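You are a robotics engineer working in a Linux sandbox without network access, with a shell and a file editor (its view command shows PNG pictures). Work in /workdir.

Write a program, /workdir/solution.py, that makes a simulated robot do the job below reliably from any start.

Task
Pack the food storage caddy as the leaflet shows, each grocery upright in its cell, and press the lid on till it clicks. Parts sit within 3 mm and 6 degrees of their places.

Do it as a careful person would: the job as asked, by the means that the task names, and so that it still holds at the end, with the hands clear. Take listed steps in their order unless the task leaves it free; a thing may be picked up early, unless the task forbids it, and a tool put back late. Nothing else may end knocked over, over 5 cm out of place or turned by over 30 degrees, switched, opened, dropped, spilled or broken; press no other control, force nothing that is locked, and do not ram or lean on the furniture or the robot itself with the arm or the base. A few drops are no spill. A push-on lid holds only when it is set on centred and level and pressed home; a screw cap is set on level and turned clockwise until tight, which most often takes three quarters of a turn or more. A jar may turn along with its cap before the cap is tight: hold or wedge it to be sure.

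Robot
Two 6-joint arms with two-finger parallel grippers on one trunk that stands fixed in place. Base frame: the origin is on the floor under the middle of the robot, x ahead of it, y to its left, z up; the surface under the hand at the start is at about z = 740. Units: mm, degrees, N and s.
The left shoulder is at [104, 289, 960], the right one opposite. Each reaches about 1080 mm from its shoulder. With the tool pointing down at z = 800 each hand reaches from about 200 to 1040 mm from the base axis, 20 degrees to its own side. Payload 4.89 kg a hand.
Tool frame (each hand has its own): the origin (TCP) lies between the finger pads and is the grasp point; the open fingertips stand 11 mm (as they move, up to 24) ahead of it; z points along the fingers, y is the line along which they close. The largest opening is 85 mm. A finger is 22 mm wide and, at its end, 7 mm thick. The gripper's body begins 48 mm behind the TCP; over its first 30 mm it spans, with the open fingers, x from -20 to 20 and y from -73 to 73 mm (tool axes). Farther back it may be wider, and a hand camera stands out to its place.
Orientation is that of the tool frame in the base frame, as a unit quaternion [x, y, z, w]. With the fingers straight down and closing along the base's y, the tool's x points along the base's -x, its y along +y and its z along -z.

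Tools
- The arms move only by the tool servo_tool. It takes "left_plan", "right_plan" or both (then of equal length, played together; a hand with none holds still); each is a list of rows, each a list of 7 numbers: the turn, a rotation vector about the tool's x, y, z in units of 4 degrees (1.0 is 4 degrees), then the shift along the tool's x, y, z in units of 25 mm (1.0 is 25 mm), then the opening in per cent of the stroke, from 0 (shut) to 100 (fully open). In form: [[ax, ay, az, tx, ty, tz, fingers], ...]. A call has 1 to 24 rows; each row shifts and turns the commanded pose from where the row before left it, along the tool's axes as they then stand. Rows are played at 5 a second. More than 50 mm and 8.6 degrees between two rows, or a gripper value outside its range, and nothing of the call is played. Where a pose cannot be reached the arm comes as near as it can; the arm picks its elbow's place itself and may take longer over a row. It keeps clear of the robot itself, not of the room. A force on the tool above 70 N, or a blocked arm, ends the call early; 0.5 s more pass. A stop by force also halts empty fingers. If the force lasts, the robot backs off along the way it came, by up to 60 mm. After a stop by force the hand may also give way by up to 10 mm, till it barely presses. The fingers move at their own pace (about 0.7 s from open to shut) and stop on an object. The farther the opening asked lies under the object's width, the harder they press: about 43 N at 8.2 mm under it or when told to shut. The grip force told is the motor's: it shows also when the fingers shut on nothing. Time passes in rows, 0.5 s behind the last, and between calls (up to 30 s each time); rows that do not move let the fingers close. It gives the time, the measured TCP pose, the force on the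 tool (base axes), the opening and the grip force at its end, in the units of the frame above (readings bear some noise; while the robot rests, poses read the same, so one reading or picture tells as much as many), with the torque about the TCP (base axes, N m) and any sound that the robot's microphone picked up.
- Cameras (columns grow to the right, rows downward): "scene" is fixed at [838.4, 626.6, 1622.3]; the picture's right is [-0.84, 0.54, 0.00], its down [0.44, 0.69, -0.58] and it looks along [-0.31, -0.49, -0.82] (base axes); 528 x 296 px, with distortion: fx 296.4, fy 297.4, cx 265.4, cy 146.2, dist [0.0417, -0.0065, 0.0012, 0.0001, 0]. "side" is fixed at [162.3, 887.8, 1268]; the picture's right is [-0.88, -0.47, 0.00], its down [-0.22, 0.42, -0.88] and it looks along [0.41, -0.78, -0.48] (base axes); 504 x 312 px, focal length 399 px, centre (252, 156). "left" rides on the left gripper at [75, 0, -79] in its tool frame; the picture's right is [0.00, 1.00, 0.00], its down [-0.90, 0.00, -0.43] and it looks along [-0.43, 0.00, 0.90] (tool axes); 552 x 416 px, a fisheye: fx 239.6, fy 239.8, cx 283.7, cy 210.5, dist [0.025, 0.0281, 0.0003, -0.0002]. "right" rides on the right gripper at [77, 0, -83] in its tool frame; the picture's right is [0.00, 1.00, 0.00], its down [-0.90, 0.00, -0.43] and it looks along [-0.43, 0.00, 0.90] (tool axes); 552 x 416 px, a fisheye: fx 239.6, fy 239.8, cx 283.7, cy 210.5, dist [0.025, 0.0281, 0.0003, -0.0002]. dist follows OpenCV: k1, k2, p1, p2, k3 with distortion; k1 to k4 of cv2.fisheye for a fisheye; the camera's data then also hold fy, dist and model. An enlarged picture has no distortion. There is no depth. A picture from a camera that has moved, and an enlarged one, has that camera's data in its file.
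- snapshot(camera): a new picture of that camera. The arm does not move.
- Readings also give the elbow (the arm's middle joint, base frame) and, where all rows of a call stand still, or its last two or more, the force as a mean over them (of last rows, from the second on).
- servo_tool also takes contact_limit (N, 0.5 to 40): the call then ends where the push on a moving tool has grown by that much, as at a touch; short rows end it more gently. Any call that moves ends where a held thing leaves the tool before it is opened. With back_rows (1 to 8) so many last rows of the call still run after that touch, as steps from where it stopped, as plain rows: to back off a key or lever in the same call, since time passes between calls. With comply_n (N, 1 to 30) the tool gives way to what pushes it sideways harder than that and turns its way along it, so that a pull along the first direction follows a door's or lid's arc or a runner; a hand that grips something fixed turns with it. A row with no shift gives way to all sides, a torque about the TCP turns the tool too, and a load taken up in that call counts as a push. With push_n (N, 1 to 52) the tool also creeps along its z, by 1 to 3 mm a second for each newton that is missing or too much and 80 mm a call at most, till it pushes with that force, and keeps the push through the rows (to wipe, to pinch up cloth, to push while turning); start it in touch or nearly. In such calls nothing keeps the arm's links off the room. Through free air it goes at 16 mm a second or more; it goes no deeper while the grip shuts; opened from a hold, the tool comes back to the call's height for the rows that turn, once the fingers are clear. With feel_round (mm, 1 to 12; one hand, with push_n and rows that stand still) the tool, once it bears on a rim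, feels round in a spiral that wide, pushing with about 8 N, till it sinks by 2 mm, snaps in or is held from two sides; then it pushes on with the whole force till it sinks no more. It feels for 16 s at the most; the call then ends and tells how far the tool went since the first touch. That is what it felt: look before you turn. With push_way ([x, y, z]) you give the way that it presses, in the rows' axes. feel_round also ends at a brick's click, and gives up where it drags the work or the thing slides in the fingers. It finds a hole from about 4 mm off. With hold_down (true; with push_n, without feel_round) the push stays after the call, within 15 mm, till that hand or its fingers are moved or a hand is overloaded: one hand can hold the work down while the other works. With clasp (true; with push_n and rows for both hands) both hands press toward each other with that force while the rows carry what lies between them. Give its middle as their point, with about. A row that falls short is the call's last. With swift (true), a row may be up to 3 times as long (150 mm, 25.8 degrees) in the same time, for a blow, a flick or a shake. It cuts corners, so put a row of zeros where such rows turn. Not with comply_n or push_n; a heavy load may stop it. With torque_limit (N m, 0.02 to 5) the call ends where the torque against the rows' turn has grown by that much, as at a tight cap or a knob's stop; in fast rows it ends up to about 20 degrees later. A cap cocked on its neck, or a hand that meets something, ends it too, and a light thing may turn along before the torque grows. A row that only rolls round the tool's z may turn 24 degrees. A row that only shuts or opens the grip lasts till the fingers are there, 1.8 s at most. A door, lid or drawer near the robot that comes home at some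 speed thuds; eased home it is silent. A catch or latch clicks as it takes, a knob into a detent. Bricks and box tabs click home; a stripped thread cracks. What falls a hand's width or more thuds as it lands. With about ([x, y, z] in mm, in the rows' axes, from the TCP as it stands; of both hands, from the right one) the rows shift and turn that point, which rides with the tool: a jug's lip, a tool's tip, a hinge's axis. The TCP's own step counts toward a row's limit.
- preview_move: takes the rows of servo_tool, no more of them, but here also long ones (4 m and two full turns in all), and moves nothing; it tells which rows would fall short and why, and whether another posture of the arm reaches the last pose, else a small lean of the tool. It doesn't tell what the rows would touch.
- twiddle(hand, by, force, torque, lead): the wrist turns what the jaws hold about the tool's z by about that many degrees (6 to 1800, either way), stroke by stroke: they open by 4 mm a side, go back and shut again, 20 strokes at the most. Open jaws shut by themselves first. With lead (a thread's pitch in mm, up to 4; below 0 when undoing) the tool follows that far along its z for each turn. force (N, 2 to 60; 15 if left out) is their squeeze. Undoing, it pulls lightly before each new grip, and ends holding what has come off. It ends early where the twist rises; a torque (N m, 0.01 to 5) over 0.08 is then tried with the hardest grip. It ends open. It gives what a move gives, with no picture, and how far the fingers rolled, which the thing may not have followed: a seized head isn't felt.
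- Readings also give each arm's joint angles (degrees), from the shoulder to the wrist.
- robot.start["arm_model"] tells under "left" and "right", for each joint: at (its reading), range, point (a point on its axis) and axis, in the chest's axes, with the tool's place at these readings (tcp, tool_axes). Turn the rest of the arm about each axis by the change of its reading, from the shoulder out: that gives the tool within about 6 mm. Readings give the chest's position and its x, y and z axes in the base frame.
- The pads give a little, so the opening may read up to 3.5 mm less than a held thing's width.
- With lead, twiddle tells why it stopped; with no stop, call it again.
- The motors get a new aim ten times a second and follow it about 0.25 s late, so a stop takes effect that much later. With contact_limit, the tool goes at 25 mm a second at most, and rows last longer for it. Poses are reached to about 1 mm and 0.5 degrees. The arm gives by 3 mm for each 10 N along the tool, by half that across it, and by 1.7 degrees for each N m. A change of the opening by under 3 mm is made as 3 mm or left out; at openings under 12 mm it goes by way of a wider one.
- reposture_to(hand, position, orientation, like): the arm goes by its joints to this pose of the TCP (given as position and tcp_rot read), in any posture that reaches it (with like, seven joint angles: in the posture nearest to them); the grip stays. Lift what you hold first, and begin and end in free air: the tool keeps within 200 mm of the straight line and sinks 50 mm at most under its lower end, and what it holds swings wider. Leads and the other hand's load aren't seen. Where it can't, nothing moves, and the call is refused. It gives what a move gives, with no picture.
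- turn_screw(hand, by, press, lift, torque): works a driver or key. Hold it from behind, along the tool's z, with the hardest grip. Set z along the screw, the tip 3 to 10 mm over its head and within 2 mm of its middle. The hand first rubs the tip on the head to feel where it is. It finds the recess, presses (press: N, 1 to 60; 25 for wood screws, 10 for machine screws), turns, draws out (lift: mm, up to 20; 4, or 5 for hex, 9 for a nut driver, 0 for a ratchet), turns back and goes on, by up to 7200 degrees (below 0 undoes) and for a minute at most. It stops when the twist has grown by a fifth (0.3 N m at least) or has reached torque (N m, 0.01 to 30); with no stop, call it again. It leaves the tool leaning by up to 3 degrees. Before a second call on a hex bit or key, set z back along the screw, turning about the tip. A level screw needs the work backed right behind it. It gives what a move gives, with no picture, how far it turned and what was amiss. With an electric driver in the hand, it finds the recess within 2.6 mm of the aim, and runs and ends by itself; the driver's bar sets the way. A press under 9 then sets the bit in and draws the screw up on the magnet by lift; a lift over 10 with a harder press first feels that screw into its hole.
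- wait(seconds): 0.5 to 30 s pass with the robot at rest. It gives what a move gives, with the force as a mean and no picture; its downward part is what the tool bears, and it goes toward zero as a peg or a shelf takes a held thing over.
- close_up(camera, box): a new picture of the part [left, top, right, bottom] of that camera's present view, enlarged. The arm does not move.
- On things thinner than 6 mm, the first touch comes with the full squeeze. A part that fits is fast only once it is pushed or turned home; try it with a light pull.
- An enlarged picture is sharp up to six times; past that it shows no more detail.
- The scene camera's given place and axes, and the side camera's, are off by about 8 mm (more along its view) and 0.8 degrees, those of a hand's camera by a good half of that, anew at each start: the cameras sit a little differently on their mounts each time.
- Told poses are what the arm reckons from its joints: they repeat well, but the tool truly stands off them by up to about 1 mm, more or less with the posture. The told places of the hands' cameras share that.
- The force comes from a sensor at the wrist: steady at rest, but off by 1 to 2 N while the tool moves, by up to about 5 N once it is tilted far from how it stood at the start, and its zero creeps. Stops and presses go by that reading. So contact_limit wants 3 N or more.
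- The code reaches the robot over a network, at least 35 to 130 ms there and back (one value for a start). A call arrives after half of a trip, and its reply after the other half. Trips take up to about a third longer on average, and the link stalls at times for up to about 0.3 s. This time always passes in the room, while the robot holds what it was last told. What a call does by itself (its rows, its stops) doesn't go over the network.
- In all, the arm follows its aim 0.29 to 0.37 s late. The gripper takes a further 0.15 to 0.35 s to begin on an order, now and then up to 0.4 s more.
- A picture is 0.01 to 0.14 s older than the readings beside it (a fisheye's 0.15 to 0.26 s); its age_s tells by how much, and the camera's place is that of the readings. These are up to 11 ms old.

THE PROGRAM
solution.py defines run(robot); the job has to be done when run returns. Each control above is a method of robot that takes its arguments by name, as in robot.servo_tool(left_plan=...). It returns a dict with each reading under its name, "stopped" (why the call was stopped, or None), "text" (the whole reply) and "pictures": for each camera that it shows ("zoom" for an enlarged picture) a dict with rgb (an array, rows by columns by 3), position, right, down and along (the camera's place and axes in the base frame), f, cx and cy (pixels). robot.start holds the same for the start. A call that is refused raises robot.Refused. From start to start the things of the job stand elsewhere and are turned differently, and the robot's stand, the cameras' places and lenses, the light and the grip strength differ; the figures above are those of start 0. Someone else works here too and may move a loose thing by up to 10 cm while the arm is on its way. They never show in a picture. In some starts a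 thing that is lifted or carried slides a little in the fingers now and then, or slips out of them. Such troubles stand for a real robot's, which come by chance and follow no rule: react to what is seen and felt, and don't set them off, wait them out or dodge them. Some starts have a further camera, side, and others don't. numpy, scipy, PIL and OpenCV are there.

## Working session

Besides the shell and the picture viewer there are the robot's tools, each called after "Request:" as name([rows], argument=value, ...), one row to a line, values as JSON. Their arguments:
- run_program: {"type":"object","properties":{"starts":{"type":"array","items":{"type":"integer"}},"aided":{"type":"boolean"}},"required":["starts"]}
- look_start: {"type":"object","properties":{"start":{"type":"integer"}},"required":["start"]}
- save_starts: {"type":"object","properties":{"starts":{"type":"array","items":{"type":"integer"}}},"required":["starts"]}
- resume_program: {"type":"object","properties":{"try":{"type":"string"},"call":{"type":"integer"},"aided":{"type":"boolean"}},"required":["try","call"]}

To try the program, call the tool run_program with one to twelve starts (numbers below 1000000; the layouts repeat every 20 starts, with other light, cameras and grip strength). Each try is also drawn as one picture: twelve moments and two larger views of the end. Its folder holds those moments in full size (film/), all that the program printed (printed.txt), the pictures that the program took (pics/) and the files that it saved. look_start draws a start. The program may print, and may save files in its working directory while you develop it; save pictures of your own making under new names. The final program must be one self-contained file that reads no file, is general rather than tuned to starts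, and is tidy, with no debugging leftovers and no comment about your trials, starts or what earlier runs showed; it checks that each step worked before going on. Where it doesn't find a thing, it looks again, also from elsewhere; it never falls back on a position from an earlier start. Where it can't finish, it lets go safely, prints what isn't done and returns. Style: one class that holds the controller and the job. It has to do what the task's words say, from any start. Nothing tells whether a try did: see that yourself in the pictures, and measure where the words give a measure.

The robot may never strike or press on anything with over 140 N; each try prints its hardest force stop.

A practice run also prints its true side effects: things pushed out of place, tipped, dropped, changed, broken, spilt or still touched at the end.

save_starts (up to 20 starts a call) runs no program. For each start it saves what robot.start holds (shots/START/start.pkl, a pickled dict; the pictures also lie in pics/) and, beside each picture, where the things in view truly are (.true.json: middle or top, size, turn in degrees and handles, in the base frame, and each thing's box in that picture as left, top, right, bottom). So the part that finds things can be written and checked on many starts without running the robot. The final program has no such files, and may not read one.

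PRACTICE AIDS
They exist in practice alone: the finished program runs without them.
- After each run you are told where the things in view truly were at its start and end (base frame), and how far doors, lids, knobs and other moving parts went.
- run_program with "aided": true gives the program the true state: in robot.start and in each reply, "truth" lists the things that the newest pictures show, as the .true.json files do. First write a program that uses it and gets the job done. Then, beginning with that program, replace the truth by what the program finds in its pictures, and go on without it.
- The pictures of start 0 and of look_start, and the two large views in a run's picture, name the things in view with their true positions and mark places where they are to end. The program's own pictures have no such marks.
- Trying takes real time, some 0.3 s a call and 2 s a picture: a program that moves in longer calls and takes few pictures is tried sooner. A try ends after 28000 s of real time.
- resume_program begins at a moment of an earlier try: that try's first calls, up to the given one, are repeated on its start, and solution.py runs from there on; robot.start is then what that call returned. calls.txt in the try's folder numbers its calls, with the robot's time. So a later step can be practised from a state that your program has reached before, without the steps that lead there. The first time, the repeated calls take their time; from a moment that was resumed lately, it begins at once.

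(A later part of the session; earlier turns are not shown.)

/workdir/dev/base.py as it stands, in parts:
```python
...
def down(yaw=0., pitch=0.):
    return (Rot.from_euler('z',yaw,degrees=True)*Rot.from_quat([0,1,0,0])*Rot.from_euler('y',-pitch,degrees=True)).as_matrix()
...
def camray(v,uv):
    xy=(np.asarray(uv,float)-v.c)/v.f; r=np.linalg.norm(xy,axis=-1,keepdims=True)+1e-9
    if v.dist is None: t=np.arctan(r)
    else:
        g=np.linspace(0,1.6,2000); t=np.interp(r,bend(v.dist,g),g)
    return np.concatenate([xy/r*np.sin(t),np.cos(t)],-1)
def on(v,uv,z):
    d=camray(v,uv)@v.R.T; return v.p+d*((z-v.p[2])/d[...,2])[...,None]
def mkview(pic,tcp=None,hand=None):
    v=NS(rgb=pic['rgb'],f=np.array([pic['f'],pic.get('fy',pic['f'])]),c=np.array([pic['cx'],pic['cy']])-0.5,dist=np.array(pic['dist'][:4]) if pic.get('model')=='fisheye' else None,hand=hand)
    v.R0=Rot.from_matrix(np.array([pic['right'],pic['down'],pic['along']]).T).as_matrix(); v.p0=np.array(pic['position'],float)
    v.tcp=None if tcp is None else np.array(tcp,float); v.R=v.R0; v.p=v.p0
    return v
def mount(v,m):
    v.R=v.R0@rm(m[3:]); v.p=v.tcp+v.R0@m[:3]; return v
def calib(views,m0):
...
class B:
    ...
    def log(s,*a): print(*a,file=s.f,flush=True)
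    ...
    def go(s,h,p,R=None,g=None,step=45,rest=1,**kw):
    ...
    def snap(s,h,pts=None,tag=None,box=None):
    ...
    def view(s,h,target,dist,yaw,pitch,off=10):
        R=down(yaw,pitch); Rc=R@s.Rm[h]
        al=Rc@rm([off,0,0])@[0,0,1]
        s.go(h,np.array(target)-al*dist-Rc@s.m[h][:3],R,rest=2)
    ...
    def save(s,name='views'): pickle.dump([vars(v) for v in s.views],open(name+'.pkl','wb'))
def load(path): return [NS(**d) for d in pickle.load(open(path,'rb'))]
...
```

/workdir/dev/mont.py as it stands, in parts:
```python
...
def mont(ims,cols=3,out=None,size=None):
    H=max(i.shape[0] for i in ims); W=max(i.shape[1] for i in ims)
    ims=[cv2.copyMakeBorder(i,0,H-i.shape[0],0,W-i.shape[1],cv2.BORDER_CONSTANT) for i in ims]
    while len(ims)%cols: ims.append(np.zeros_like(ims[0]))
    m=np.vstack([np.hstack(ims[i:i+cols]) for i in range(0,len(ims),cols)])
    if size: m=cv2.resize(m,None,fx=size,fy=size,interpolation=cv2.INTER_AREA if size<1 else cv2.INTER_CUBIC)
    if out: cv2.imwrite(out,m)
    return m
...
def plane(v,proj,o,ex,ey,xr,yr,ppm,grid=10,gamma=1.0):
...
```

```bash
cd /workdir; sed -n 2,5p runs/005_start0/log.txt | cut -c1-700; grep -A24 calib runs/005_start0/log.txt | cut -c1-260 | grep -v '^left_' ; tail -22 runs/005_start0/log.txt | cut -c1-250 | grep -v '^left_\|^right_'; cat > dev/t2.py <<'E'
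import sys; sys.path.insert(0,'dev')
from base import *
from mont import *
V=load('runs/005_start0/views.pkl')
T=lambda t:[v for v in V if v.tag==t]
ims=[]
for v,G,yaw in zip(T('side'),([671,-156,740],[538,-113,740],[374,-102,740]),(45,21,80)):
    a=np.radians(yaw); ex=np.array([np.cos(a),np.sin(a),0]); n=np.array([-np.sin(a),np.cos(a),0])
    ims.append(plane(v,proj,np.array(G)-ex*(24.5 if yaw==21 else 0),n,[0,0,1],(-35,35),(-12,100),5.5,10))
for v in T('fing')[1:]:
    p,R=v.tool
    ims.append(plane(v,proj,p+R[:,0]*11,R[:,1],R[:,2],(-55,55),(-60,30),5,10,0.5))
mont(ims,3,'v/a.png')
E
python3 dev/t2.py
```

```text
{'stopped': None, 'text': 'every row is in reach', 'every row is in reach': ''}
{'stopped': None, 'text': 'right hand would fall short: row 1 (row 1: joint 3 at its end (1 is at the shoulder); short by 46.0 mm and 0.0 degrees; no clear posture reaches the last pose from here; it does with the tool turned by [21.0, -21.0, 0.0] degrees about the base axes)', 'right hand would fall short': 'row 1 (row 1: joint 3 at its end (1 is at the shoulder); short by 46.0 mm and 0.0 degrees; no clear posture reaches the last pose from here; it does with the tool turned by [21.0, -21.0, 0.0] degrees about the base axes)'}
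{'stopped': None, 'text': 'right hand would fall short: row 1 (row 1: joint 3 at its end (1 is at the shoulder); short by 125.0 mm and 0.0 degrees; no clear posture reaches the last pose from here)', 'right hand would fall short': 'row 1 (row 1: joint 3 at its end (1 is at the shoulder); short by 125.0 mm and 0.0 degrees; no clear posture reaches the last pose from here)'}
{'stopped': None, 'text': 'right hand would fall short: row 1 (row 1: joint 6 at its end (1 is at the shoulder); short by 1.0 mm and 22.0 degrees; another posture of the arm reaches the last pose)', 'right hand would fall short': 'row 1 (row 1: joint 6 at its end (1 is at the shoulder); short by 1.0 mm and 22.0 degrees; another posture of the arm reaches the last pose)'}
calib right [-0.14  0.31 -0.67 -0.07  0.37 -0.06] (1596, 1333, 0.247, array([0.13, 0.12, 0.25, 0.01, 0.02, 0.03]))
right -> [ 400. -250. 1000.] err [-0.6  0.5  0.1] [-0.11  0.    0.11] F [-0.2, 0.2, -0.4] T [-0.02, -0.02, -0.01] w 85.3 0.0 None t 24.3 
right -> [ 400. -250. 1000.] err [-0.4  0.6  0.1] [-0.11  0.    0.11] F [-0.1, -0.1, -0.2] T [0.02, -0.01, -0.01] w 85.3 0.0 None t 26.0 
right -> [ 400. -250. 1000.] err [-0.4  0.6  0.1] [-0.11  0.    0.11] F [0.1, 0.0, -0.3] T [0.01, 0.02, 0.0] w 68.3 0.1 None t 28.2 
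right -> [ 400. -250. 1000.] err [-0.4  0.6  0.1] [-0.11  0.    0.11] F [0.0, 0.0, -0.2] T [0.01, 0.02, -0.01] w 51.3 0.0 None t 30.3 
right -> [ 400. -250. 1000.] err [-0.4  0.6  0.1] [-0.11  0.    0.11] F [0.1, 0.1, -0.3] T [-0.01, 0.03, -0.01] w 34.3 0.1 None t 32.6 
right -> [ 400. -250. 1000.] err [-0.4  0.6  0.1] [-0.11  0.    0.11] F [-0.2, 0.2, -0.2] T [-0.02, -0.02, 0.0] w 21.3 0.1 None t 34.7 
right -> [ 400. -250. 1000.] err [-0.4  0.6  0.1] [-0.11  0.    0.11] F [0.2, 0.2, 0.1] T [-0.02, 0.03, 0.0] w 13.2 0.1 None t 36.9 
right -> [ 400. -250. 1000.] err [-0.4  0.6  0.1] [-0.11  0.    0.11] F [0.0, 0.2, -0.1] T [-0.03, 0.01, -0.01] w 6.5 0.0 None t 39.0 
right -> [ 400. -250. 1000.] err [-0.4  0.6  0.1] [-0.11  0.    0.11] F [-0.2, 0.1, -0.2] T [-0.01, -0.01, -0.01] w 0.0 34.4 None t 40.9 
right -> [ 400. -250. 1000.] err [-0.5  0.6  0.1] [-0.11  0.    0.11] F [0.0, 0.2, -0.6] T [-0.03, 0.01, -0.01] w 8.1 0.1 None t 43.1 
right -> [ 400. -250. 1000.] err [-0.4  0.6  0.1] [-0.11  0.    0.11] F [0.0, 0.3, -0.3] T [-0.04, 0.01, -0.01] w 11.9 0.0 None t 44.8 
right -> [ 400. -250. 1000.] err [-0.4  0.6  0.1] [-0.11  0.    0.11] F [-0.2, 0.3, -0.3] T [-0.03, -0.01, -0.01] w 14.9 0.0 None t 46.5 
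right -> [ 400. -250.  800.] err [-1.   0.9  0.5] [-0.11  0.11  0.11] F [-0.4, -0.2, 0.1] T [0.04, -0.06, 0.0] w 0.0 34.5 None t 48.4 
right -> [ 400. -250.  750.] err [-1.1  0.8 13.8] [-0.11  0.11  0.11] F [0.1, 0.7, 0.5] T [-0.03, -0.04, 0.03] w 0.0 34.2 stopped in row 5 (right hand): the force on the tool changed by as much as was asked; the commanded pose now lies on the row's line, as fa
clock: 50.9
right_position: [398.9, -249.2, 763.8]
right joints allow a turn about the tool's z of: [170.0, -180.0]
chest position: [0.1, 0.2, 960.0]
chest axes: [[1.0, 0.0, -0.0001], [0.0, 1.0, 0.0], [0.0001, 0.0, 1.0]]
stopped in row 5 (right hand): the force on the tool changed by as much as was asked; the commanded pose now lies on the row's line, as far along as the tool got
right -> [ 398.9 -249.2  783.8] err [ 1.1 -0.3  0.3] [0.34 0.11 0.11] F [-0.4, 0.1, -0.4] T [-0.01, -0.04, -0.02] w 51.6 0.1 None t 52.0 
right -> [ 400. -250.  740.] err [-0.4  0.3 20.7] [0.23 0.11 0.11] F [-0.2, 0.5, 0.8] T [0.0, -0.05, 0.01] w 51.6 0.6 stopped in row 4 (right hand): the force on the tool changed by as much as was asked; the commanded pose now lies on the row's line,
right -> [ 399.6 -249.7  780.7] err [0.8 0.  0.1] [-0.23 -0.23  0.  ] F [0.0, 0.2, -0.6] T [-0.03, 0.0, -0.02] w 85.3 0.0 None t 55.0 
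right -> [ 400. -250.  740.] err [ 0.4 -0.4 10.8] [-0.11 -0.11  0.  ] F [0.2, 0.8, 1.1] T [-0.09, -0.01, 0.02] w 85.3 0.3 stopped in row 5 (right hand): the force on the tool changed by as much as was asked; the commanded pose now lies on the row's l
right -> [ 400. -250.  950.] err [ 0.   0.6 -0.1] [-0.23 -0.23  0.11] F [-0.4, 0.1, -0.2] T [-0.02, -0.04, -0.02] w 85.3 0.0 None t 59.1 
right -> [ 591.22 -236.51  913.08] err [-0.02  0.51 -0.28] [-0.01 -0.02 -0.19] F [1.6, -2.3, -0.5] T [0.19, 0.15, 0.28] w 85.3 0.0 None t 61.8 
right -> [ 591.22 -236.51  993.08] err [-0.12  0.81 -0.08] [-0.01 -0.02 -0.19] F [1.9, -2.1, -0.1] T [0.16, 0.22, 0.29] w 85.3 0.0 None t 63.2 
right -> [ 432.37 -154.1   913.08] err [-0.07  0.1  -0.28] [-0.07 -0.05 -0.42] F [0.5, -1.8, -1.1] T [0.17, -0.03, 0.22] w 85.3 0.1 None t 65.3 
right -> [ 432.37 -154.1   993.08] err [-0.57 -0.    0.12] [-0.09  0.05 -0.42] F [0.8, -1.7, -1.1] T [0.17, 0.01, 0.21] w 85.3 0.0 None t 66.7 
right -> [ 354.82 -213.71  913.08] err [-0.22 -0.39 -0.78] [-0.3  -0.04 -0.04] F [2.3, -1.8, 1.0] T [0.04, 0.29, 0.23] w 85.3 0.1 None t 69.4 
right -> [ 354.82 -213.71  993.08] err [-0.62 -0.19 -0.18] [-0.08  0.11  0.04] F [2.1, -2.1, 0.5] T [0.11, 0.26, 0.21] w 85.3 0.0 None t 70.8 
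```

View /workdir/v/a.png

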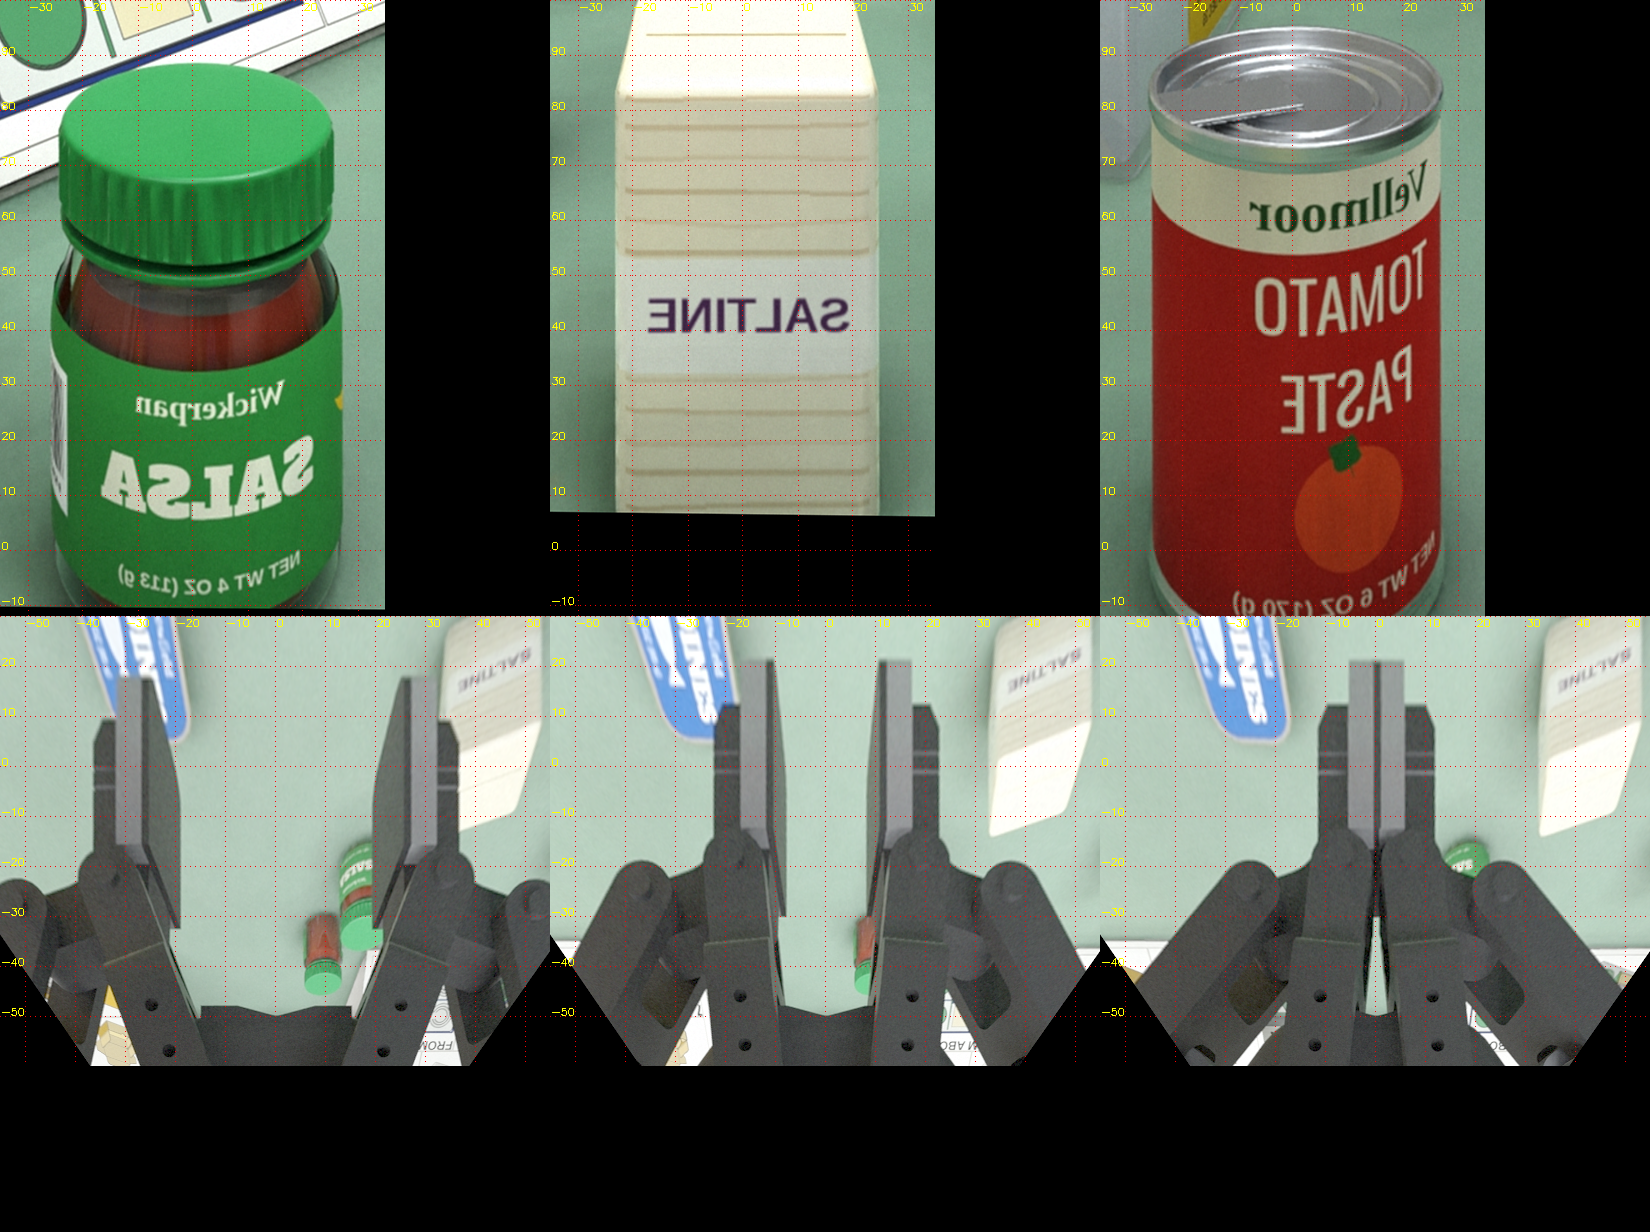

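```bash
cd /workdir; cat > dev/t2.py <<'E'
import sys,json; sys.path.insert(0,'dev')
from base import *
def ld(n):
    d=json.load(open(n+'.json')); d['rgb']=cv2.imread(n+'.png')[...,::-1]; return mkview(d)
def tri(obs):
    A=np.zeros((3,3));b=np.zeros(3)
    for v,uv in obs:
        d=camray(v,np.array(uv,float))@v.R.T; M=np.eye(3)-np.outer(d,d); A+=M;b+=M@v.p
    return np.linalg.solve(A,b)
p='runs/002_start0/pics/'
a=ld(p+'005_zoom'); b=ld(p+'010_zoom'); c=ld(p+'009_zoom'); s=ld(p+'000_side')
F=lambda x,y:(551-x,551-y)
print('top right',tri([(a,F(1629-1104,73)),(b,F(964-552,132))]))
print('foot left',tri([(a,F(1163-1104,416)),(c,F(166,855-552))]))
V=load('runs/005_start0/views.pkl')
print('foot', on(a,F(1163-1104,418),740), on(a,F(551,412),740))
E
python3 dev/t2.py
cat dev/base.py > solution.py; cat >> solution.py <<'E'
def run(robot):
    b=B(robot)
    b.go('right',[450,-560,1100])
    for h,sg,c in(('left',1,[650,190,740]),('right',-1,[640,-190,740])):
        vs=[]
        for yaw,pitch,d in[(0,0,420),(-70,0,330),(-35,-15,290),(0,-25,330),(35,-15,290),(70,0,330),(0,20,330)]:
            b.view(h,c,d,yaw,pitch); vs.append(b.snap(h,tag='cal'))
        for x,y,yaw,pitch in[(470,0,0,-5),(760,40,60,-5),(820,200,0,-15),(790,340,-70,-5),(480,350,-30,-5)]:
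            b.go(h,[x,y*sg,1060],down(yaw*sg,pitch),rest=2); vs.append(b.snap(h,tag='sur'))
        m,info=calib(vs[:7],b.m[h]); b.log('calib7',h,m-b.m[h],info)
        m,info=calib(vs,b.m[h]); b.log('calib',h,m-b.m[h],info); b.m[h]=m
        for v in vs: mount(v,m)
        b.go(h,[450,560*sg,1100],down())
    b.save()
E
```

```text
top right [ 955.85 -110.5  1001.5 ]
foot left [808.64 300.95 741.82]
foot [807.62 301.05 740.  ] [ 814.49 -107.82  740.  ]
```

Request:
run_program(starts=[1,2,3,6,7,10,11,14,15,17], aided=true)

```text
start 1: the program ran to its end; ended at 79 s after 51 calls; force stops 0; side effects: none; picture: runs/006_start1/film.png
truly, at the start (base frame, mm): storage caddy middle [529.0, 31.0, 770.0], turned -27.0 degrees; long partition middle [775.0, 336.0, 780.0], turned -71.0 degrees; short partition middle [742.0, 325.0, 780.0], turned -71.0 degrees; short partition middle [709.0, 314.0, 780.0], turned -71.0 degrees; tomato paste can middle [782.0, -53.0, 783.0], turned -156.0 degrees; tomato paste can middle [805.0, -177.0, 783.0], turned 112.0 degrees; saltine stack middle [595.0, -171.0, 783.0], turned -94.0 degrees; saltine stack middle [711.0, 91.0, 783.0], turned -174.0 degrees; salsa jar middle [902.0, -237.0, 780.0], turned 114.0 degrees; salsa jar middle [549.0, -250.0, 780.0], turned -13.0 degrees; caddy lid middle [476.0, 326.0, 777.0], turned -27.0 degrees; medium sauce bottle middle [605.0, 493.0, 799.0], turned -115.0 degrees; price ticket middle [532.0, 497.0, 770.0], turned -90.0 degrees; hot sauce bottle middle [687.0, 493.0, 799.0], turned -105.0 degrees; partition block middle [741.0, 325.0, 748.0], turned -71.0 degrees; mild sauce bottle middle [605.0, 575.0, 799.0], turned -55.0 degrees
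truly, at the end (base frame, mm): storage caddy middle [529.0, 31.0, 770.0], turned -27.0 degrees; long partition middle [775.0, 336.0, 780.0], turned -71.0 degrees; short partition middle [742.0, 325.0, 780.0], turned -71.0 degrees; short partition middle [709.0, 314.0, 780.0], turned -71.0 degrees; tomato paste can middle [782.0, -53.0, 783.0], turned -156.0 degrees; tomato paste can middle [805.0, -177.0, 783.0], turned 112.0 degrees; saltine stack middle [595.0, -171.0, 783.0], turned -94.0 degrees; saltine stack middle [711.0, 91.0, 783.0], turned -174.0 degrees; salsa jar middle [902.0, -237.0, 780.0], turned 114.0 degrees; salsa jar middle [549.0, -250.0, 780.0], turned -13.0 degrees; caddy lid middle [476.0, 326.0, 777.0], turned -27.0 degrees; price ticket middle [532.0, 497.0, 770.0], turned -90.0 degrees; yellow mailer left inner wall middle [414.0, -486.0, 741.0], turned to 0.0 degrees (shut 90.0, open 0.0); yellow mailer left wall top middle [414.0, -520.0, 741.0], turned to 0.0 degrees (shut 90.0, open 0.0); price ticket middle [532.0, 575.0, 770.0], turned -90.0 degrees; yellow mailer left outer wall middle [414.0, -555.0, 741.0], turned to 0.0 degrees (shut 90.0, open 0.0)
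truly, parts that move: yellow mailer left outer wall turns from 90 (shut) to 0 (open) degrees: 0 at the start, 0 to 0 on the way, 0 at the end; yellow mailer left wall top turns from 90 (shut) to 0 (open) degrees: 0 at the start, 0 to 0 on the way, 0 at the end; yellow mailer left back ear turns from 90 (shut) to 0 (open) degrees: 0 at the start, 0 to 0 on the way, 0 at the end; yellow mailer left inner wall turns from 90 (shut) to 0 (open) degrees: 0 at the start, 0 to 0 on the way, 0 at the end; yellow mailer left front ear turns from 90 (shut) to 0 (open) degrees: -0 at the start, -0 to -0 on the way, -0 at the end

start 2: the program ran to its end; ended at 82 s after 51 calls; force stops 0; side effects: none; picture: runs/006_start2/film.png
truly, at the start (base frame, mm): storage caddy middle [576.0, -38.0, 770.0], turned -172.0 degrees; long partition middle [765.0, 233.0, 780.0], turned -95.0 degrees; short partition middle [730.0, 236.0, 780.0], turned -95.0 degrees; short partition middle [695.0, 239.0, 780.0], turned -95.0 degrees; tomato paste can middle [755.0, -15.0, 783.0], turned -28.0 degrees; tomato paste can middle [743.0, -376.0, 783.0], turned -105.0 degrees; saltine stack middle [670.0, -274.0, 783.0], turned -19.0 degrees; saltine stack middle [546.0, -266.0, 783.0], turned 41.0 degrees; salsa jar middle [743.0, -221.0, 780.0], turned 91.0 degrees; salsa jar middle [444.0, -322.0, 780.0], turned 163.0 degrees; caddy lid middle [437.0, 180.0, 777.0], turned 88.0 degrees; hot sauce bottle middle [687.0, 443.0, 799.0], turned -105.0 degrees; partition block middle [728.0, 236.0, 748.0], turned -95.0 degrees; medium sauce bottle middle [605.0, 443.0, 799.0], turned -115.0 degrees; mild sauce bottle middle [769.0, 443.0, 799.0], turned -80.0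 degrees; medium sauce bottle middle [687.0, 525.0, 799.0], turned -30.0 degrees
truly, at the end (base frame, mm): storage caddy middle [576.0, -38.0, 770.0], turned -172.0 degrees; long partition middle [765.0, 233.0, 780.0], turned -95.0 degrees; short partition middle [730.0, 236.0, 780.0], turned -95.0 degrees; short partition middle [695.0, 239.0, 780.0], turned -95.0 degrees; tomato paste can middle [755.0, -15.0, 783.0], turned -28.0 degrees; tomato paste can middle [743.0, -376.0, 783.0], turned -105.0 degrees; saltine stack middle [670.0, -274.0, 783.0], turned -19.0 degrees; saltine stack middle [546.0, -266.0, 783.0], turned 41.0 degrees; salsa jar middle [743.0, -221.0, 780.0], turned 91.0 degrees; salsa jar middle [444.0, -322.0, 780.0], turned 163.0 degrees; caddy lid middle [437.0, 180.0, 777.0], turned 88.0 degrees; price ticket middle [532.0, 525.0, 770.0], turned -90.0 degrees; price ticket middle [532.0, 447.0, 770.0], turned -90.0 degrees; yellow mailer left inner wall middle [414.0, -536.0, 741.0], turned to 0.0 degrees (shut 90.0, open 0.0); yellow mailer left wall top middle [414.0, -570.0, 741.0], turned to 0.0 degrees (shut 90.0, open 0.0); price ticket middle [532.0, 603.0, 770.0], turned -90.0 degrees
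truly, parts that move: yellow mailer left wall top turns from 90 (shut) to 0 (open) degrees: 0 at the start, 0 to 0 on the way, 0 at the end; yellow mailer left inner wall turns from 90 (shut) to 0 (open) degrees: 0 at the start, 0 to 0 on the way, 0 at the end; yellow mailer left outer wall turns from 90 (shut) to 0 (open) degrees: 0 at the start, 0 to 0 on the way, 0 at the end; yellow mailer left back ear turns from 90 (shut) to 0 (open) degrees: 0 at the start, 0 to 0 on the way, 0 at the end; yellow mailer left front ear turns from 90 (shut) to 0 (open) degrees: -0 at the start, -0 to -0 on the way, -0 at the end

start 3: the program ran to its end; ended at 78 s after 51 calls; force stops 0; side effects: none; picture: runs/006_start3/film.png
truly, at the start (base frame, mm): storage caddy middle [671.0, 39.0, 770.0], turned -17.0 degrees; long partition middle [796.0, 286.0, 780.0], turned -101.0 degrees; short partition middle [761.0, 293.0, 780.0], turned -101.0 degrees; short partition middle [727.0, 300.0, 780.0], turned -101.0 degrees; tomato paste can middle [621.0, -115.0, 783.0], turned -7.0 degrees; tomato paste can middle [681.0, -315.0, 783.0], turned -29.0 degrees; saltine stack middle [788.0, -327.0, 783.0], turned 165.0 degrees; saltine stack middle [516.0, -177.0, 783.0], turned -167.0 degrees; salsa jar middle [724.0, -133.0, 780.0], turned -73.0 degrees; salsa jar middle [497.0, 18.0, 780.0], turned 49.0 degrees; caddy lid middle [523.0, 304.0, 777.0], turned -31.0 degrees; partition block middle [759.0, 293.0, 748.0], turned -101.0 degrees; medium sauce bottle middle [605.0, 493.0, 799.0], turned -115.0 degrees; hot sauce bottle middle [687.0, 493.0, 799.0], turned -105.0 degrees; sardine tin middle [562.0, -385.0, 750.0], turned -2.0 degrees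; mild sauce bottle middle [769.0, 493.0, 799.0], turned -80.0 degrees
truly, at the end (base frame, mm): storage caddy middle [671.0, 39.0, 770.0], turned -17.0 degrees; long partition middle [796.0, 286.0, 780.0], turned -101.0 degrees; short partition middle [761.0, 293.0, 780.0], turned -101.0 degrees; short partition middle [727.0, 300.0, 780.0], turned -101.0 degrees; tomato paste can middle [621.0, -115.0, 783.0], turned -7.0 degrees; tomato paste can middle [681.0, -315.0, 783.0], turned -29.0 degrees; saltine stack middle [788.0, -327.0, 783.0], turned 165.0 degrees; saltine stack middle [516.0, -177.0, 783.0], turned -167.0 degrees; salsa jar middle [724.0, -133.0, 780.0], turned -73.0 degrees; salsa jar middle [497.0, 18.0, 780.0], turned 49.0 degrees; caddy lid middle [523.0, 304.0, 777.0], turned -31.0 degrees; price ticket middle [532.0, 497.0, 770.0], turned -90.0 degrees; yellow mailer left inner wall middle [414.0, -486.0, 741.0], turned to 0.0 degrees (shut 90.0, open 0.0); yellow mailer left wall top middle [414.0, -520.0, 741.0], turned to 0.0 degrees (shut 90.0, open 0.0); yellow mailer left outer wall middle [414.0, -555.0, 741.0], turned to 0.0 degrees (shut 90.0, open 0.0); price ticket middle [532.0, 575.0, 770.0], turned -90.0 degrees
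truly, parts that move: yellow mailer left outer wall turns from 90 (shut) to 0 (open) degrees: 0 at the start, 0 to 0 on the way, 0 at the end; yellow mailer left wall top turns from 90 (shut) to 0 (open) degrees: 0 at the start, 0 to 0 on the way, 0 at the end; yellow mailer left back ear turns from 90 (shut) to 0 (open) degrees: 0 at the start, 0 to 0 on the way, 0 at the end; yellow mailer left inner wall turns from 90 (shut) to 0 (open) degrees: 0 at the start, 0 to 0 on the way, 0 at the end; yellow mailer left front ear turns from 90 (shut) to 0 (open) degrees: -0 at the start, -0 to -0 on the way, -0 at the end

start 6: the program ran to its end; ended at 76 s after 51 calls; force stops 0; side effects: none; picture: runs/006_start6/film.png
truly, at the start (base frame, mm): storage caddy middle [800.0, -71.0, 770.0], turned -99.0 degrees; long partition middle [904.0, 226.0, 780.0], turned -89.0 degrees; short partition middle [869.0, 226.0, 780.0], turned -89.0 degrees; short partition middle [834.0, 225.0, 780.0], turned -89.0 degrees; tomato paste can middle [684.0, 111.0, 783.0], turned -156.0 degrees; tomato paste can middle [922.0, -266.0, 783.0], turned -63.0 degrees; saltine stack middle [597.0, -339.0, 783.0], turned -75.0 degrees; saltine stack middle [626.0, 9.0, 783.0], turned 6.0 degrees; salsa jar middle [692.0, -253.0, 780.0], turned 144.0 degrees; salsa jar middle [573.0, -180.0, 780.0], turned 75.0 degrees; caddy lid middle [601.0, 270.0, 777.0], turned -168.0 degrees; medium sauce bottle middle [705.0, 443.0, 799.0], turned -115.0 degrees; sardine tin middle [662.0, -435.0, 750.0], turned -2.0 degrees; price ticket middle [632.0, 447.0, 770.0], turned -90.0 degrees; hot sauce bottle middle [787.0, 443.0, 799.0], turned -105.0 degrees; mild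 sauce bottle middle [705.0, 525.0, 799.0], turned -55.0 degrees
truly, at the end (base frame, mm): storage caddy middle [800.0, -71.0, 770.0], turned -99.0 degrees; long partition middle [904.0, 226.0, 780.0], turned -89.0 degrees; short partition middle [869.0, 226.0, 780.0], turned -89.0 degrees; short partition middle [834.0, 225.0, 780.0], turned -89.0 degrees; tomato paste can middle [684.0, 111.0, 783.0], turned -156.0 degrees; tomato paste can middle [922.0, -266.0, 783.0], turned -63.0 degrees; saltine stack middle [597.0, -339.0, 783.0], turned -75.0 degrees; saltine stack middle [626.0, 9.0, 783.0], turned 6.0 degrees; salsa jar middle [692.0, -253.0, 780.0], turned 144.0 degrees; salsa jar middle [573.0, -180.0, 780.0], turned 75.0 degrees; caddy lid middle [601.0, 270.0, 777.0], turned -168.0 degrees; yellow mailer left front ear middle [422.0, -613.0, 741.0], turned to -0.0 degrees (shut 90.0, open 0.0); yellow mailer left inner wall middle [514.0, -536.0, 741.0], turned to 0.0 degrees (shut 90.0, open 0.0); yellow mailer left wall top middle [514.0, -570.0, 741.0], turned to 0.0 degrees (shut 90.0, open 0.0); yellow mailer left outer wall middle [514.0, -605.0, 741.0], turned to 0.0 degrees (shut 90.0, open 0.0); price ticket middle [632.0, 525.0, 770.0], turned -90.0 degrees
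truly, parts that move: yellow mailer left front ear turns from 90 (shut) to 0 (open) degrees: -0 at the start, -0 to -0 on the way, -0 at the end; yellow mailer left wall top turns from 90 (shut) to 0 (open) degrees: 0 at the start, 0 to 0 on the way, 0 at the end; yellow mailer left inner wall turns from 90 (shut) to 0 (open) degrees: 0 at the start, 0 to 0 on the way, 0 at the end; yellow mailer left outer wall turns from 90 (shut) to 0 (open) degrees: 0 at the start, 0 to 0 on the way, 0 at the end; yellow mailer left back ear turns from 90 (shut) to 0 (open) degrees: 0 at the start, 0 to 0 on the way, 0 at the end

start 7: the program ran to its end; ended at 74 s after 51 calls; force stops 0; side effects: none; picture: runs/006_start7/film.png
truly, at the start (base frame, mm): storage caddy middle [401.0, -64.0, 770.0], turned -94.0 degrees; long partition middle [728.0, 180.0, 780.0], turned -72.0 degrees; short partition middle [695.0, 170.0, 780.0], turned -72.0 degrees; short partition middle [661.0, 159.0, 780.0], turned -72.0 degrees; tomato paste can middle [696.0, -388.0, 783.0], turned -153.0 degrees; tomato paste can middle [482.0, -362.0, 783.0], turned -73.0 degrees; saltine stack middle [420.0, -249.0, 783.0], turned -7.0 degrees; saltine stack middle [615.0, -127.0, 783.0], turned -108.0 degrees; salsa jar middle [727.0, -133.0, 780.0], turned -165.0 degrees; salsa jar middle [617.0, -24.0, 780.0], turned 50.0 degrees; caddy lid middle [435.0, 209.0, 777.0], turned -98.0 degrees; partition block middle [693.0, 169.0, 748.0], turned -72.0 degrees; sardine tin middle [512.0, -485.0, 750.0], turned -2.0 degrees; hot sauce bottle middle [637.0, 393.0, 799.0], turned -105.0 degrees; medium sauce bottle middle [555.0, 393.0, 799.0], turned -115.0 degrees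; mild sauce bottle middle [719.0, 393.0, 799.0], turned -80.0 degrees
truly, at the end (base frame, mm): storage caddy middle [401.0, -64.0, 770.0], turned -94.0 degrees; long partition middle [728.0, 180.0, 780.0], turned -72.0 degrees; short partition middle [695.0, 170.0, 780.0], turned -72.0 degrees; short partition middle [661.0, 159.0, 780.0], turned -72.0 degrees; tomato paste can middle [696.0, -388.0, 783.0], turned -153.0 degrees; tomato paste can middle [482.0, -362.0, 783.0], turned -73.0 degrees; saltine stack middle [420.0, -249.0, 783.0], turned -7.0 degrees; saltine stack middle [615.0, -127.0, 783.0], turned -108.0 degrees; salsa jar middle [727.0, -133.0, 780.0], turned -165.0 degrees; salsa jar middle [617.0, -24.0, 780.0], turned 50.0 degrees; caddy lid middle [435.0, 209.0, 777.0], turned -98.0 degrees; price ticket middle [482.0, 475.0, 770.0], turned -90.0 degrees; price ticket middle [482.0, 553.0, 770.0], turned -90.0 degrees; mild sauce bottle middle [555.0, 475.0, 799.0], turned -55.0 degrees; price ticket middle [482.0, 397.0, 770.0], turned -90.0 degrees; hot sauce bottle middle [555.0, 557.0, 799.0], turned -45.0 degrees
truly, parts that move: yellow mailer left inner wall turns from 90 (shut) to 0 (open) degrees: 0 at the start, 0 to 0 on the way, 0 at the end; yellow mailer left back ear turns from 90 (shut) to 0 (open) degrees: 0 at the start, 0 to 0 on the way, 0 at the end; yellow mailer left wall top turns from 90 (shut) to 0 (open) degrees: 0 at the start, 0 to 0 on the way, 0 at the end; yellow mailer left outer wall turns from 90 (shut) to 0 (open) degrees: 0 at the start, 0 to 0 on the way, 0 at the end

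start 10: the program ran to its end; ended at 76 s after 51 calls; force stops 0; side effects: none; picture: runs/006_start10/film.png
truly, at the start (base frame, mm): storage caddy middle [742.0, 109.0, 770.0], turned -9.0 degrees; long partition middle [899.0, 333.0, 780.0], turned -93.0 degrees; short partition middle [864.0, 335.0, 780.0], turned -93.0 degrees; short partition middle [829.0, 337.0, 780.0], turned -93.0 degrees; tomato paste can middle [607.0, -37.0, 783.0], turned -102.0 degrees; tomato paste can middle [836.0, -254.0, 783.0], turned 106.0 degrees; saltine stack middle [499.0, -132.0, 783.0], turned -43.0 degrees; saltine stack middle [645.0, -227.0, 783.0], turned -78.0 degrees; salsa jar middle [814.0, -27.0, 780.0], turned -43.0 degrees; salsa jar middle [741.0, -149.0, 780.0], turned 157.0 degrees; caddy lid middle [595.0, 348.0, 777.0], turned 62.0 degrees; price ticket middle [632.0, 547.0, 770.0], turned -90.0 degrees; sardine tin middle [662.0, -335.0, 750.0], turned -2.0 degrees; medium sauce bottle middle [705.0, 543.0, 799.0], turned -115.0 degrees; yellow mailer left inner wall middle [514.0, -436.0, 741.0], turned to 0.0 degrees (shut 90.0, open 0.0); price ticket middle [632.0, 625.0, 770.0], turned -90.0 degrees
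truly, at the end (base frame, mm): storage caddy middle [742.0, 109.0, 770.0], turned -9.0 degrees; long partition middle [899.0, 333.0, 780.0], turned -93.0 degrees; short partition middle [864.0, 335.0, 780.0], turned -93.0 degrees; short partition middle [829.0, 337.0, 780.0], turned -93.0 degrees; tomato paste can middle [607.0, -37.0, 783.0], turned -102.0 degrees; tomato paste can middle [836.0, -254.0, 783.0], turned 106.0 degrees; saltine stack middle [499.0, -132.0, 783.0], turned -43.0 degrees; saltine stack middle [645.0, -227.0, 783.0], turned -78.0 degrees; salsa jar middle [814.0, -27.0, 780.0], turned -43.0 degrees; salsa jar middle [741.0, -149.0, 780.0], turned 157.0 degrees; caddy lid middle [595.0, 348.0, 777.0], turned 62.0 degrees; yellow mailer left front ear middle [422.0, -513.0, 741.0], turned to -0.0 degrees (shut 90.0, open 0.0); yellow mailer left outer wall middle [514.0, -505.0, 741.0], turned to 0.0 degrees (shut 90.0, open 0.0); yellow mailer left wall top middle [514.0, -470.0, 741.0], turned to 0.0 degrees (shut 90.0, open 0.0); yellow mailer left inner wall middle [514.0, -436.0, 741.0], turned to 0.0 degrees (shut 90.0, open 0.0); yellow mailer front wall middle [421.0, -640.0, 741.0], turned to 0.0 degrees (shut 90.0, open 0.0)
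truly, parts that move: yellow mailer left inner wall turns from 90 (shut) to 0 (open) degrees: 0 at the start, 0 to 0 on the way, 0 at the end; yellow mailer left front ear turns from 90 (shut) to 0 (open) degrees: -0 at the start, -0 to -0 on the way, -0 at the end; yellow mailer left outer wall turns from 90 (shut) to 0 (open) degrees: 0 at the start, 0 to 0 on the way, 0 at the end; yellow mailer front wall turns from 90 (shut) to 0 (open) degrees: 0 at the start, 0 to 0 on the way, 0 at the end; yellow mailer left wall top turns from 90 (shut) to 0 (open) degrees: 0 at the start, 0 to 0 on the way, 0 at the end; yellow mailer left back ear turns from 90 (shut) to 0 (open) degrees: 0 at the start, 0 to 0 on the way, 0 at the end; yellow mailer left lid wing turns from 90 (shut) to 0 (open) degrees: 0 at the start, 0 to 0 on the way, 0 at the end

start 11: the program ran to its end; ended at 79 s after 51 calls; force stops 0; side effects: none; picture: runs/006_start11/film.png
truly, at the start (base frame, mm): storage caddy middle [536.0, -179.0, 770.0], turned 82.0 degrees; long partition middle [843.0, 112.0, 780.0], turned -86.0 degrees; short partition middle [808.0, 110.0, 780.0], turned -86.0 degrees; short partition middle [773.0, 108.0, 780.0], turned -86.0 degrees; tomato paste can middle [737.0, -65.0, 783.0], turned 47.0 degrees; tomato paste can middle [745.0, -315.0, 783.0], turned 14.0 degrees; saltine stack middle [743.0, -441.0, 783.0], turned 48.0 degrees; saltine stack middle [746.0, -204.0, 783.0], turned 172.0 degrees; salsa jar middle [582.0, -343.0, 780.0], turned -112.0 degrees; salsa jar middle [836.0, -453.0, 780.0], turned 7.0 degrees; caddy lid middle [529.0, 116.0, 777.0], turned -143.0 degrees; sardine tin middle [612.0, -535.0,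 750.0], turned -2.0 degrees; medium sauce bottle middle [655.0, 343.0, 799.0], turned -115.0 degrees; partition block middle [807.0, 110.0, 748.0], turned -86.0 degrees; price ticket middle [582.0, 347.0, 770.0], turned -90.0 degrees; hot sauce bottle middle [737.0, 343.0, 799.0], turned -105.0 degrees
truly, at the end (base frame, mm): storage caddy middle [536.0, -179.0, 770.0], turned 82.0 degrees; long partition middle [843.0, 112.0, 780.0], turned -86.0 degrees; short partition middle [808.0, 110.0, 780.0], turned -86.0 degrees; short partition middle [773.0, 108.0, 780.0], turned -86.0 degrees; tomato paste can middle [737.0, -65.0, 783.0], turned 47.0 degrees; tomato paste can middle [745.0, -315.0, 783.0], turned 14.0 degrees; saltine stack middle [743.0, -441.0, 783.0], turned 48.0 degrees; saltine stack middle [746.0, -204.0, 783.0], turned 172.0 degrees; salsa jar middle [582.0, -343.0, 780.0], turned -112.0 degrees; salsa jar middle [836.0, -453.0, 780.0], turned 7.0 degrees; caddy lid middle [529.0, 116.0, 777.0], turned -143.0 degrees; price ticket middle [582.0, 503.0, 770.0], turned -90.0 degrees; price ticket middle [582.0, 425.0, 770.0], turned -90.0 degrees; yellow mailer left inner wall middle [464.0, -636.0, 741.0], turned to 0.0 degrees (shut 90.0, open 0.0); ticket block middle [582.0, 425.0, 749.0], turned -90.0 degrees; price ticket middle [582.0, 347.0, 770.0], turned -90.0 degrees
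truly, parts that move: yellow mailer left inner wall turns from 90 (shut) to 0 (open) degrees: 0 at the start, 0 to 0 on the way, 0 at the end; yellow mailer left wall top turns from 90 (shut) to 0 (open) degrees: 0 at the start, 0 to 0 on the way, 0 at the end; yellow mailer left outer wall turns from 90 (shut) to 0 (open) degrees: 0 at the start, 0 to 0 on the way, 0 at the end; yellow mailer left front ear turns from 90 (shut) to 0 (open) degrees: -0 at the start, -0 to -0 on the way, -0 at the end

start 14: the program ran to its end; ended at 82 s after 51 calls; force stops 0; side effects: none; picture: runs/006_start14/film.png
truly, at the start (base frame, mm): storage caddy middle [551.0, -45.0, 770.0], turned -91.0 degrees; long partition middle [761.0, 96.0, 780.0], turned -86.0 degrees; short partition middle [726.0, 94.0, 780.0], turned -86.0 degrees; short partition middle [691.0, 92.0, 780.0], turned -86.0 degrees; tomato paste can middle [397.0, -19.0, 783.0], turned 3.0 degrees; tomato paste can middle [446.0, -201.0, 783.0], turned 7.0 degrees; saltine stack middle [333.0, -211.0, 783.0], turned -121.0 degrees; saltine stack middle [406.0, -109.0, 783.0], turned -44.0 degrees; salsa jar middle [687.0, -100.0, 780.0], turned 73.0 degrees; salsa jar middle [763.0, -316.0, 780.0], turned -59.0 degrees; caddy lid middle [520.0, 227.0, 777.0], turned -88.0 degrees; hot sauce bottle middle [637.0, 393.0, 799.0], turned -105.0 degrees; mild sauce bottle middle [719.0, 393.0, 799.0], turned -80.0 degrees; medium sauce bottle middle [555.0, 393.0, 799.0], turned -115.0 degrees; medium sauce bottle middle [637.0, 475.0, 799.0], turned -30.0 degrees; hot sauce bottle middle [719.0, 475.0, 799.0], turned -15.0 degrees
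truly, at the end (base frame, mm): storage caddy middle [551.0, -45.0, 770.0], turned -91.0 degrees; long partition middle [761.0, 96.0, 780.0], turned -86.0 degrees; short partition middle [726.0, 94.0, 780.0], turned -86.0 degrees; short partition middle [691.0, 92.0, 780.0], turned -86.0 degrees; tomato paste can middle [397.0, -19.0, 783.0], turned 3.0 degrees; tomato paste can middle [446.0, -201.0, 783.0], turned 7.0 degrees; saltine stack middle [333.0, -211.0, 783.0], turned -121.0 degrees; saltine stack middle [406.0, -109.0, 783.0], turned -44.0 degrees; salsa jar middle [687.0, -100.0, 780.0], turned 73.0 degrees; salsa jar middle [763.0, -316.0, 780.0], turned -59.0 degrees; caddy lid middle [520.0, 227.0, 777.0], turned -88.0 degrees; price ticket middle [482.0, 475.0, 770.0], turned -90.0 degrees; price ticket middle [482.0, 553.0, 770.0], turned -90.0 degrees; mild sauce bottle middle [555.0, 475.0, 799.0], turned -55.0 degrees; price ticket middle [482.0, 397.0, 770.0], turned -90.0 degrees; hot sauce bottle middle [555.0, 557.0, 799.0], turned -45.0 degrees
truly, parts that move: yellow mailer left inner wall turns from 90 (shut) to 0 (open) degrees: 0 at the start, 0 to 0 on the way, 0 at the end; yellow mailer left back ear turns from 90 (shut) to 0 (open) degrees: 0 at the start, 0 to 0 on the way, 0 at the end; yellow mailer left wall top turns from 90 (shut) to 0 (open) degrees: 0 at the start, 0 to 0 on the way, 0 at the end; yellow mailer left outer wall turns from 90 (shut) to 0 (open) degrees: 0 at the start, 0 to 0 on the way, 0 at the end

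start 15: the program ran to its end; ended at 75 s after 51 calls; force stops 0; side effects: none; picture: runs/006_start15/film.png
truly, at the start (base frame, mm): storage caddy middle [777.0, 124.0, 770.0], turned 176.0 degrees; long partition middle [910.0, 332.0, 780.0], turned -87.0 degrees; short partition middle [875.0, 330.0, 780.0], turned -87.0 degrees; short partition middle [840.0, 328.0, 780.0], turned -87.0 degrees; tomato paste can middle [721.0, -203.0, 783.0], turned 23.0 degrees; tomato paste can middle [830.0, -190.0, 783.0], turned 14.0 degrees; saltine stack middle [524.0, 70.0, 783.0], turned -43.0 degrees; saltine stack middle [588.0, -133.0, 783.0], turned -77.0 degrees; salsa jar middle [801.0, -43.0, 780.0], turned -95.0 degrees; salsa jar middle [829.0, -303.0, 780.0], turned 107.0 degrees; caddy lid middle [610.0, 315.0, 777.0], turned -165.0 degrees; medium sauce bottle middle [705.0, 493.0, 799.0], turned -115.0 degrees; price ticket middle [632.0, 497.0, 770.0], turned -90.0 degrees; hot sauce bottle middle [787.0, 493.0, 799.0], turned -105.0 degrees; mild sauce bottle middle [705.0, 575.0, 799.0], turned -55.0 degrees; price ticket middle [632.0, 575.0, 770.0], turned -90.0 degrees
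truly, at the end (base frame, mm): storage caddy middle [777.0, 124.0, 770.0], turned 176.0 degrees; long partition middle [910.0, 332.0, 780.0], turned -87.0 degrees; short partition middle [875.0, 330.0, 780.0], turned -87.0 degrees; short partition middle [840.0, 328.0, 780.0], turned -87.0 degrees; tomato paste can middle [721.0, -203.0, 783.0], turned 23.0 degrees; tomato paste can middle [830.0, -190.0, 783.0], turned 14.0 degrees; saltine stack middle [524.0, 70.0, 783.0], turned -43.0 degrees; saltine stack middle [588.0, -133.0, 783.0], turned -77.0 degrees; salsa jar middle [801.0, -43.0, 780.0], turned -95.0 degrees; salsa jar middle [829.0, -303.0, 780.0], turned 107.0 degrees; caddy lid middle [610.0, 315.0, 777.0], turned -165.0 degrees; yellow mailer left front ear middle [423.0, -562.0, 741.0], turned to -0.0 degrees (shut 90.0, open 0.0); yellow mailer left inner wall middle [514.0, -486.0, 741.0], turned to 0.0 degrees (shut 90.0, open 0.0); yellow mailer left wall top middle [514.0, -520.0, 741.0], turned to 0.0 degrees (shut 90.0, open 0.0); yellow mailer left outer wall middle [514.0, -555.0, 741.0], turned to 0.0 degrees (shut 90.0, open 0.0); price ticket middle [632.0, 497.0, 770.0], turned -90.0 degrees
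truly, parts that move: yellow mailer left front ear turns from 90 (shut) to 0 (open) degrees: -0 at the start, -0 to -0 on the way, -0 at the end; yellow mailer left outer wall turns from 90 (shut) to 0 (open) degrees: 0 at the start, 0 to 0 on the way, 0 at the end; yellow mailer left wall top turns from 90 (shut) to 0 (open) degrees: 0 at the start, 0 to 0 on the way, 0 at the end; yellow mailer left inner wall turns from 90 (shut) to 0 (open) degrees: 0 at the start, 0 to 0 on the way, 0 at the end; yellow mailer front wall turns from 90 (shut) to 0 (open) degrees: 0 at the start, 0 to 0 on the way, 0 at the end; yellow mailer left back ear turns from 90 (shut) to 0 (open) degrees: 0 at the start, 0 to 0 on the way, 0 at the end; yellow mailer left lid wing turns from 90 (shut) to 0 (open) degrees: 0 at the start, 0 to 0 on the way, 0 at the end

start 17: the program ran to its end; ended at 77 s after 51 calls; force stops 0; side effects: none; picture: runs/006_start17/film.png
truly, at the start (base frame, mm): storage caddy middle [608.0, -22.0, 770.0], turned -10.0 degrees; long partition middle [906.0, 247.0, 780.0], turned -89.0 degrees; short partition middle [871.0, 246.0, 780.0], turned -89.0 degrees; short partition middle [836.0, 245.0, 780.0], turned -89.0 degrees; tomato paste can middle [467.0, -216.0, 783.0], turned 40.0 degrees; tomato paste can middle [579.0, -334.0, 783.0], turned 44.0 degrees; saltine stack middle [803.0, -15.0, 783.0], turned -25.0 degrees; saltine stack middle [790.0, -204.0, 783.0], turned 21.0 degrees; salsa jar middle [673.0, -225.0, 780.0], turned 49.0 degrees; salsa jar middle [875.0, -92.0, 780.0], turned 77.0 degrees; caddy lid middle [647.0, 210.0, 777.0], turned 37.0 degrees; medium sauce bottle middle [705.0, 443.0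, 799.0], turned -115.0 degrees; price ticket middle [632.0, 447.0, 770.0], turned -90.0 degrees; hot sauce bottle middle [787.0, 443.0, 799.0], turned -105.0 degrees; mild sauce bottle middle [705.0, 525.0, 799.0], turned -55.0 degrees; price ticket middle [632.0, 525.0, 770.0], turned -90.0 degrees
truly, at the end (base frame, mm): storage caddy middle [608.0, -22.0, 770.0], turned -10.0 degrees; long partition middle [906.0, 247.0, 780.0], turned -89.0 degrees; short partition middle [871.0, 246.0, 780.0], turned -89.0 degrees; short partition middle [836.0, 245.0, 780.0], turned -89.0 degrees; tomato paste can middle [467.0, -216.0, 783.0], turned 40.0 degrees; tomato paste can middle [579.0, -334.0, 783.0], turned 44.0 degrees; saltine stack middle [803.0, -15.0, 783.0], turned -25.0 degrees; saltine stack middle [790.0, -204.0, 783.0], turned 21.0 degrees; salsa jar middle [673.0, -225.0, 780.0], turned 49.0 degrees; salsa jar middle [875.0, -92.0, 780.0], turned 77.0 degrees; caddy lid middle [647.0, 210.0, 777.0], turned 37.0 degrees; yellow mailer left inner wall middle [514.0, -536.0, 741.0], turned to 0.0 degrees (shut 90.0, open 0.0); yellow mailer left front ear middle [422.0, -613.0, 741.0], turned to -0.0 degrees (shut 90.0, open 0.0); yellow mailer left wall top middle [514.0, -570.0, 741.0], turned to 0.0 degrees (shut 90.0, open 0.0); yellow mailer left outer wall middle [514.0, -605.0, 741.0], turned to 0.0 degrees (shut 90.0, open 0.0); price ticket middle [632.0, 525.0, 770.0], turned -90.0 degrees
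truly, parts that move: yellow mailer left front ear turns from 90 (shut) to 0 (open) degrees: -0 at the start, -0 to -0 on the way, -0 at the end; yellow mailer left wall top turns from 90 (shut) to 0 (open) degrees: 0 at the start, 0 to 0 on the way, 0 at the end; yellow mailer left inner wall turns from 90 (shut) to 0 (open) degrees: 0 at the start, 0 to 0 on the way, 0 at the end; yellow mailer left outer wall turns from 90 (shut) to 0 (open) degrees: 0 at the start, 0 to 0 on the way, 0 at the end; yellow mailer left back ear turns from 90 (shut) to 0 (open) degrees: 0 at the start, 0 to 0 on the way, 0 at the end
```

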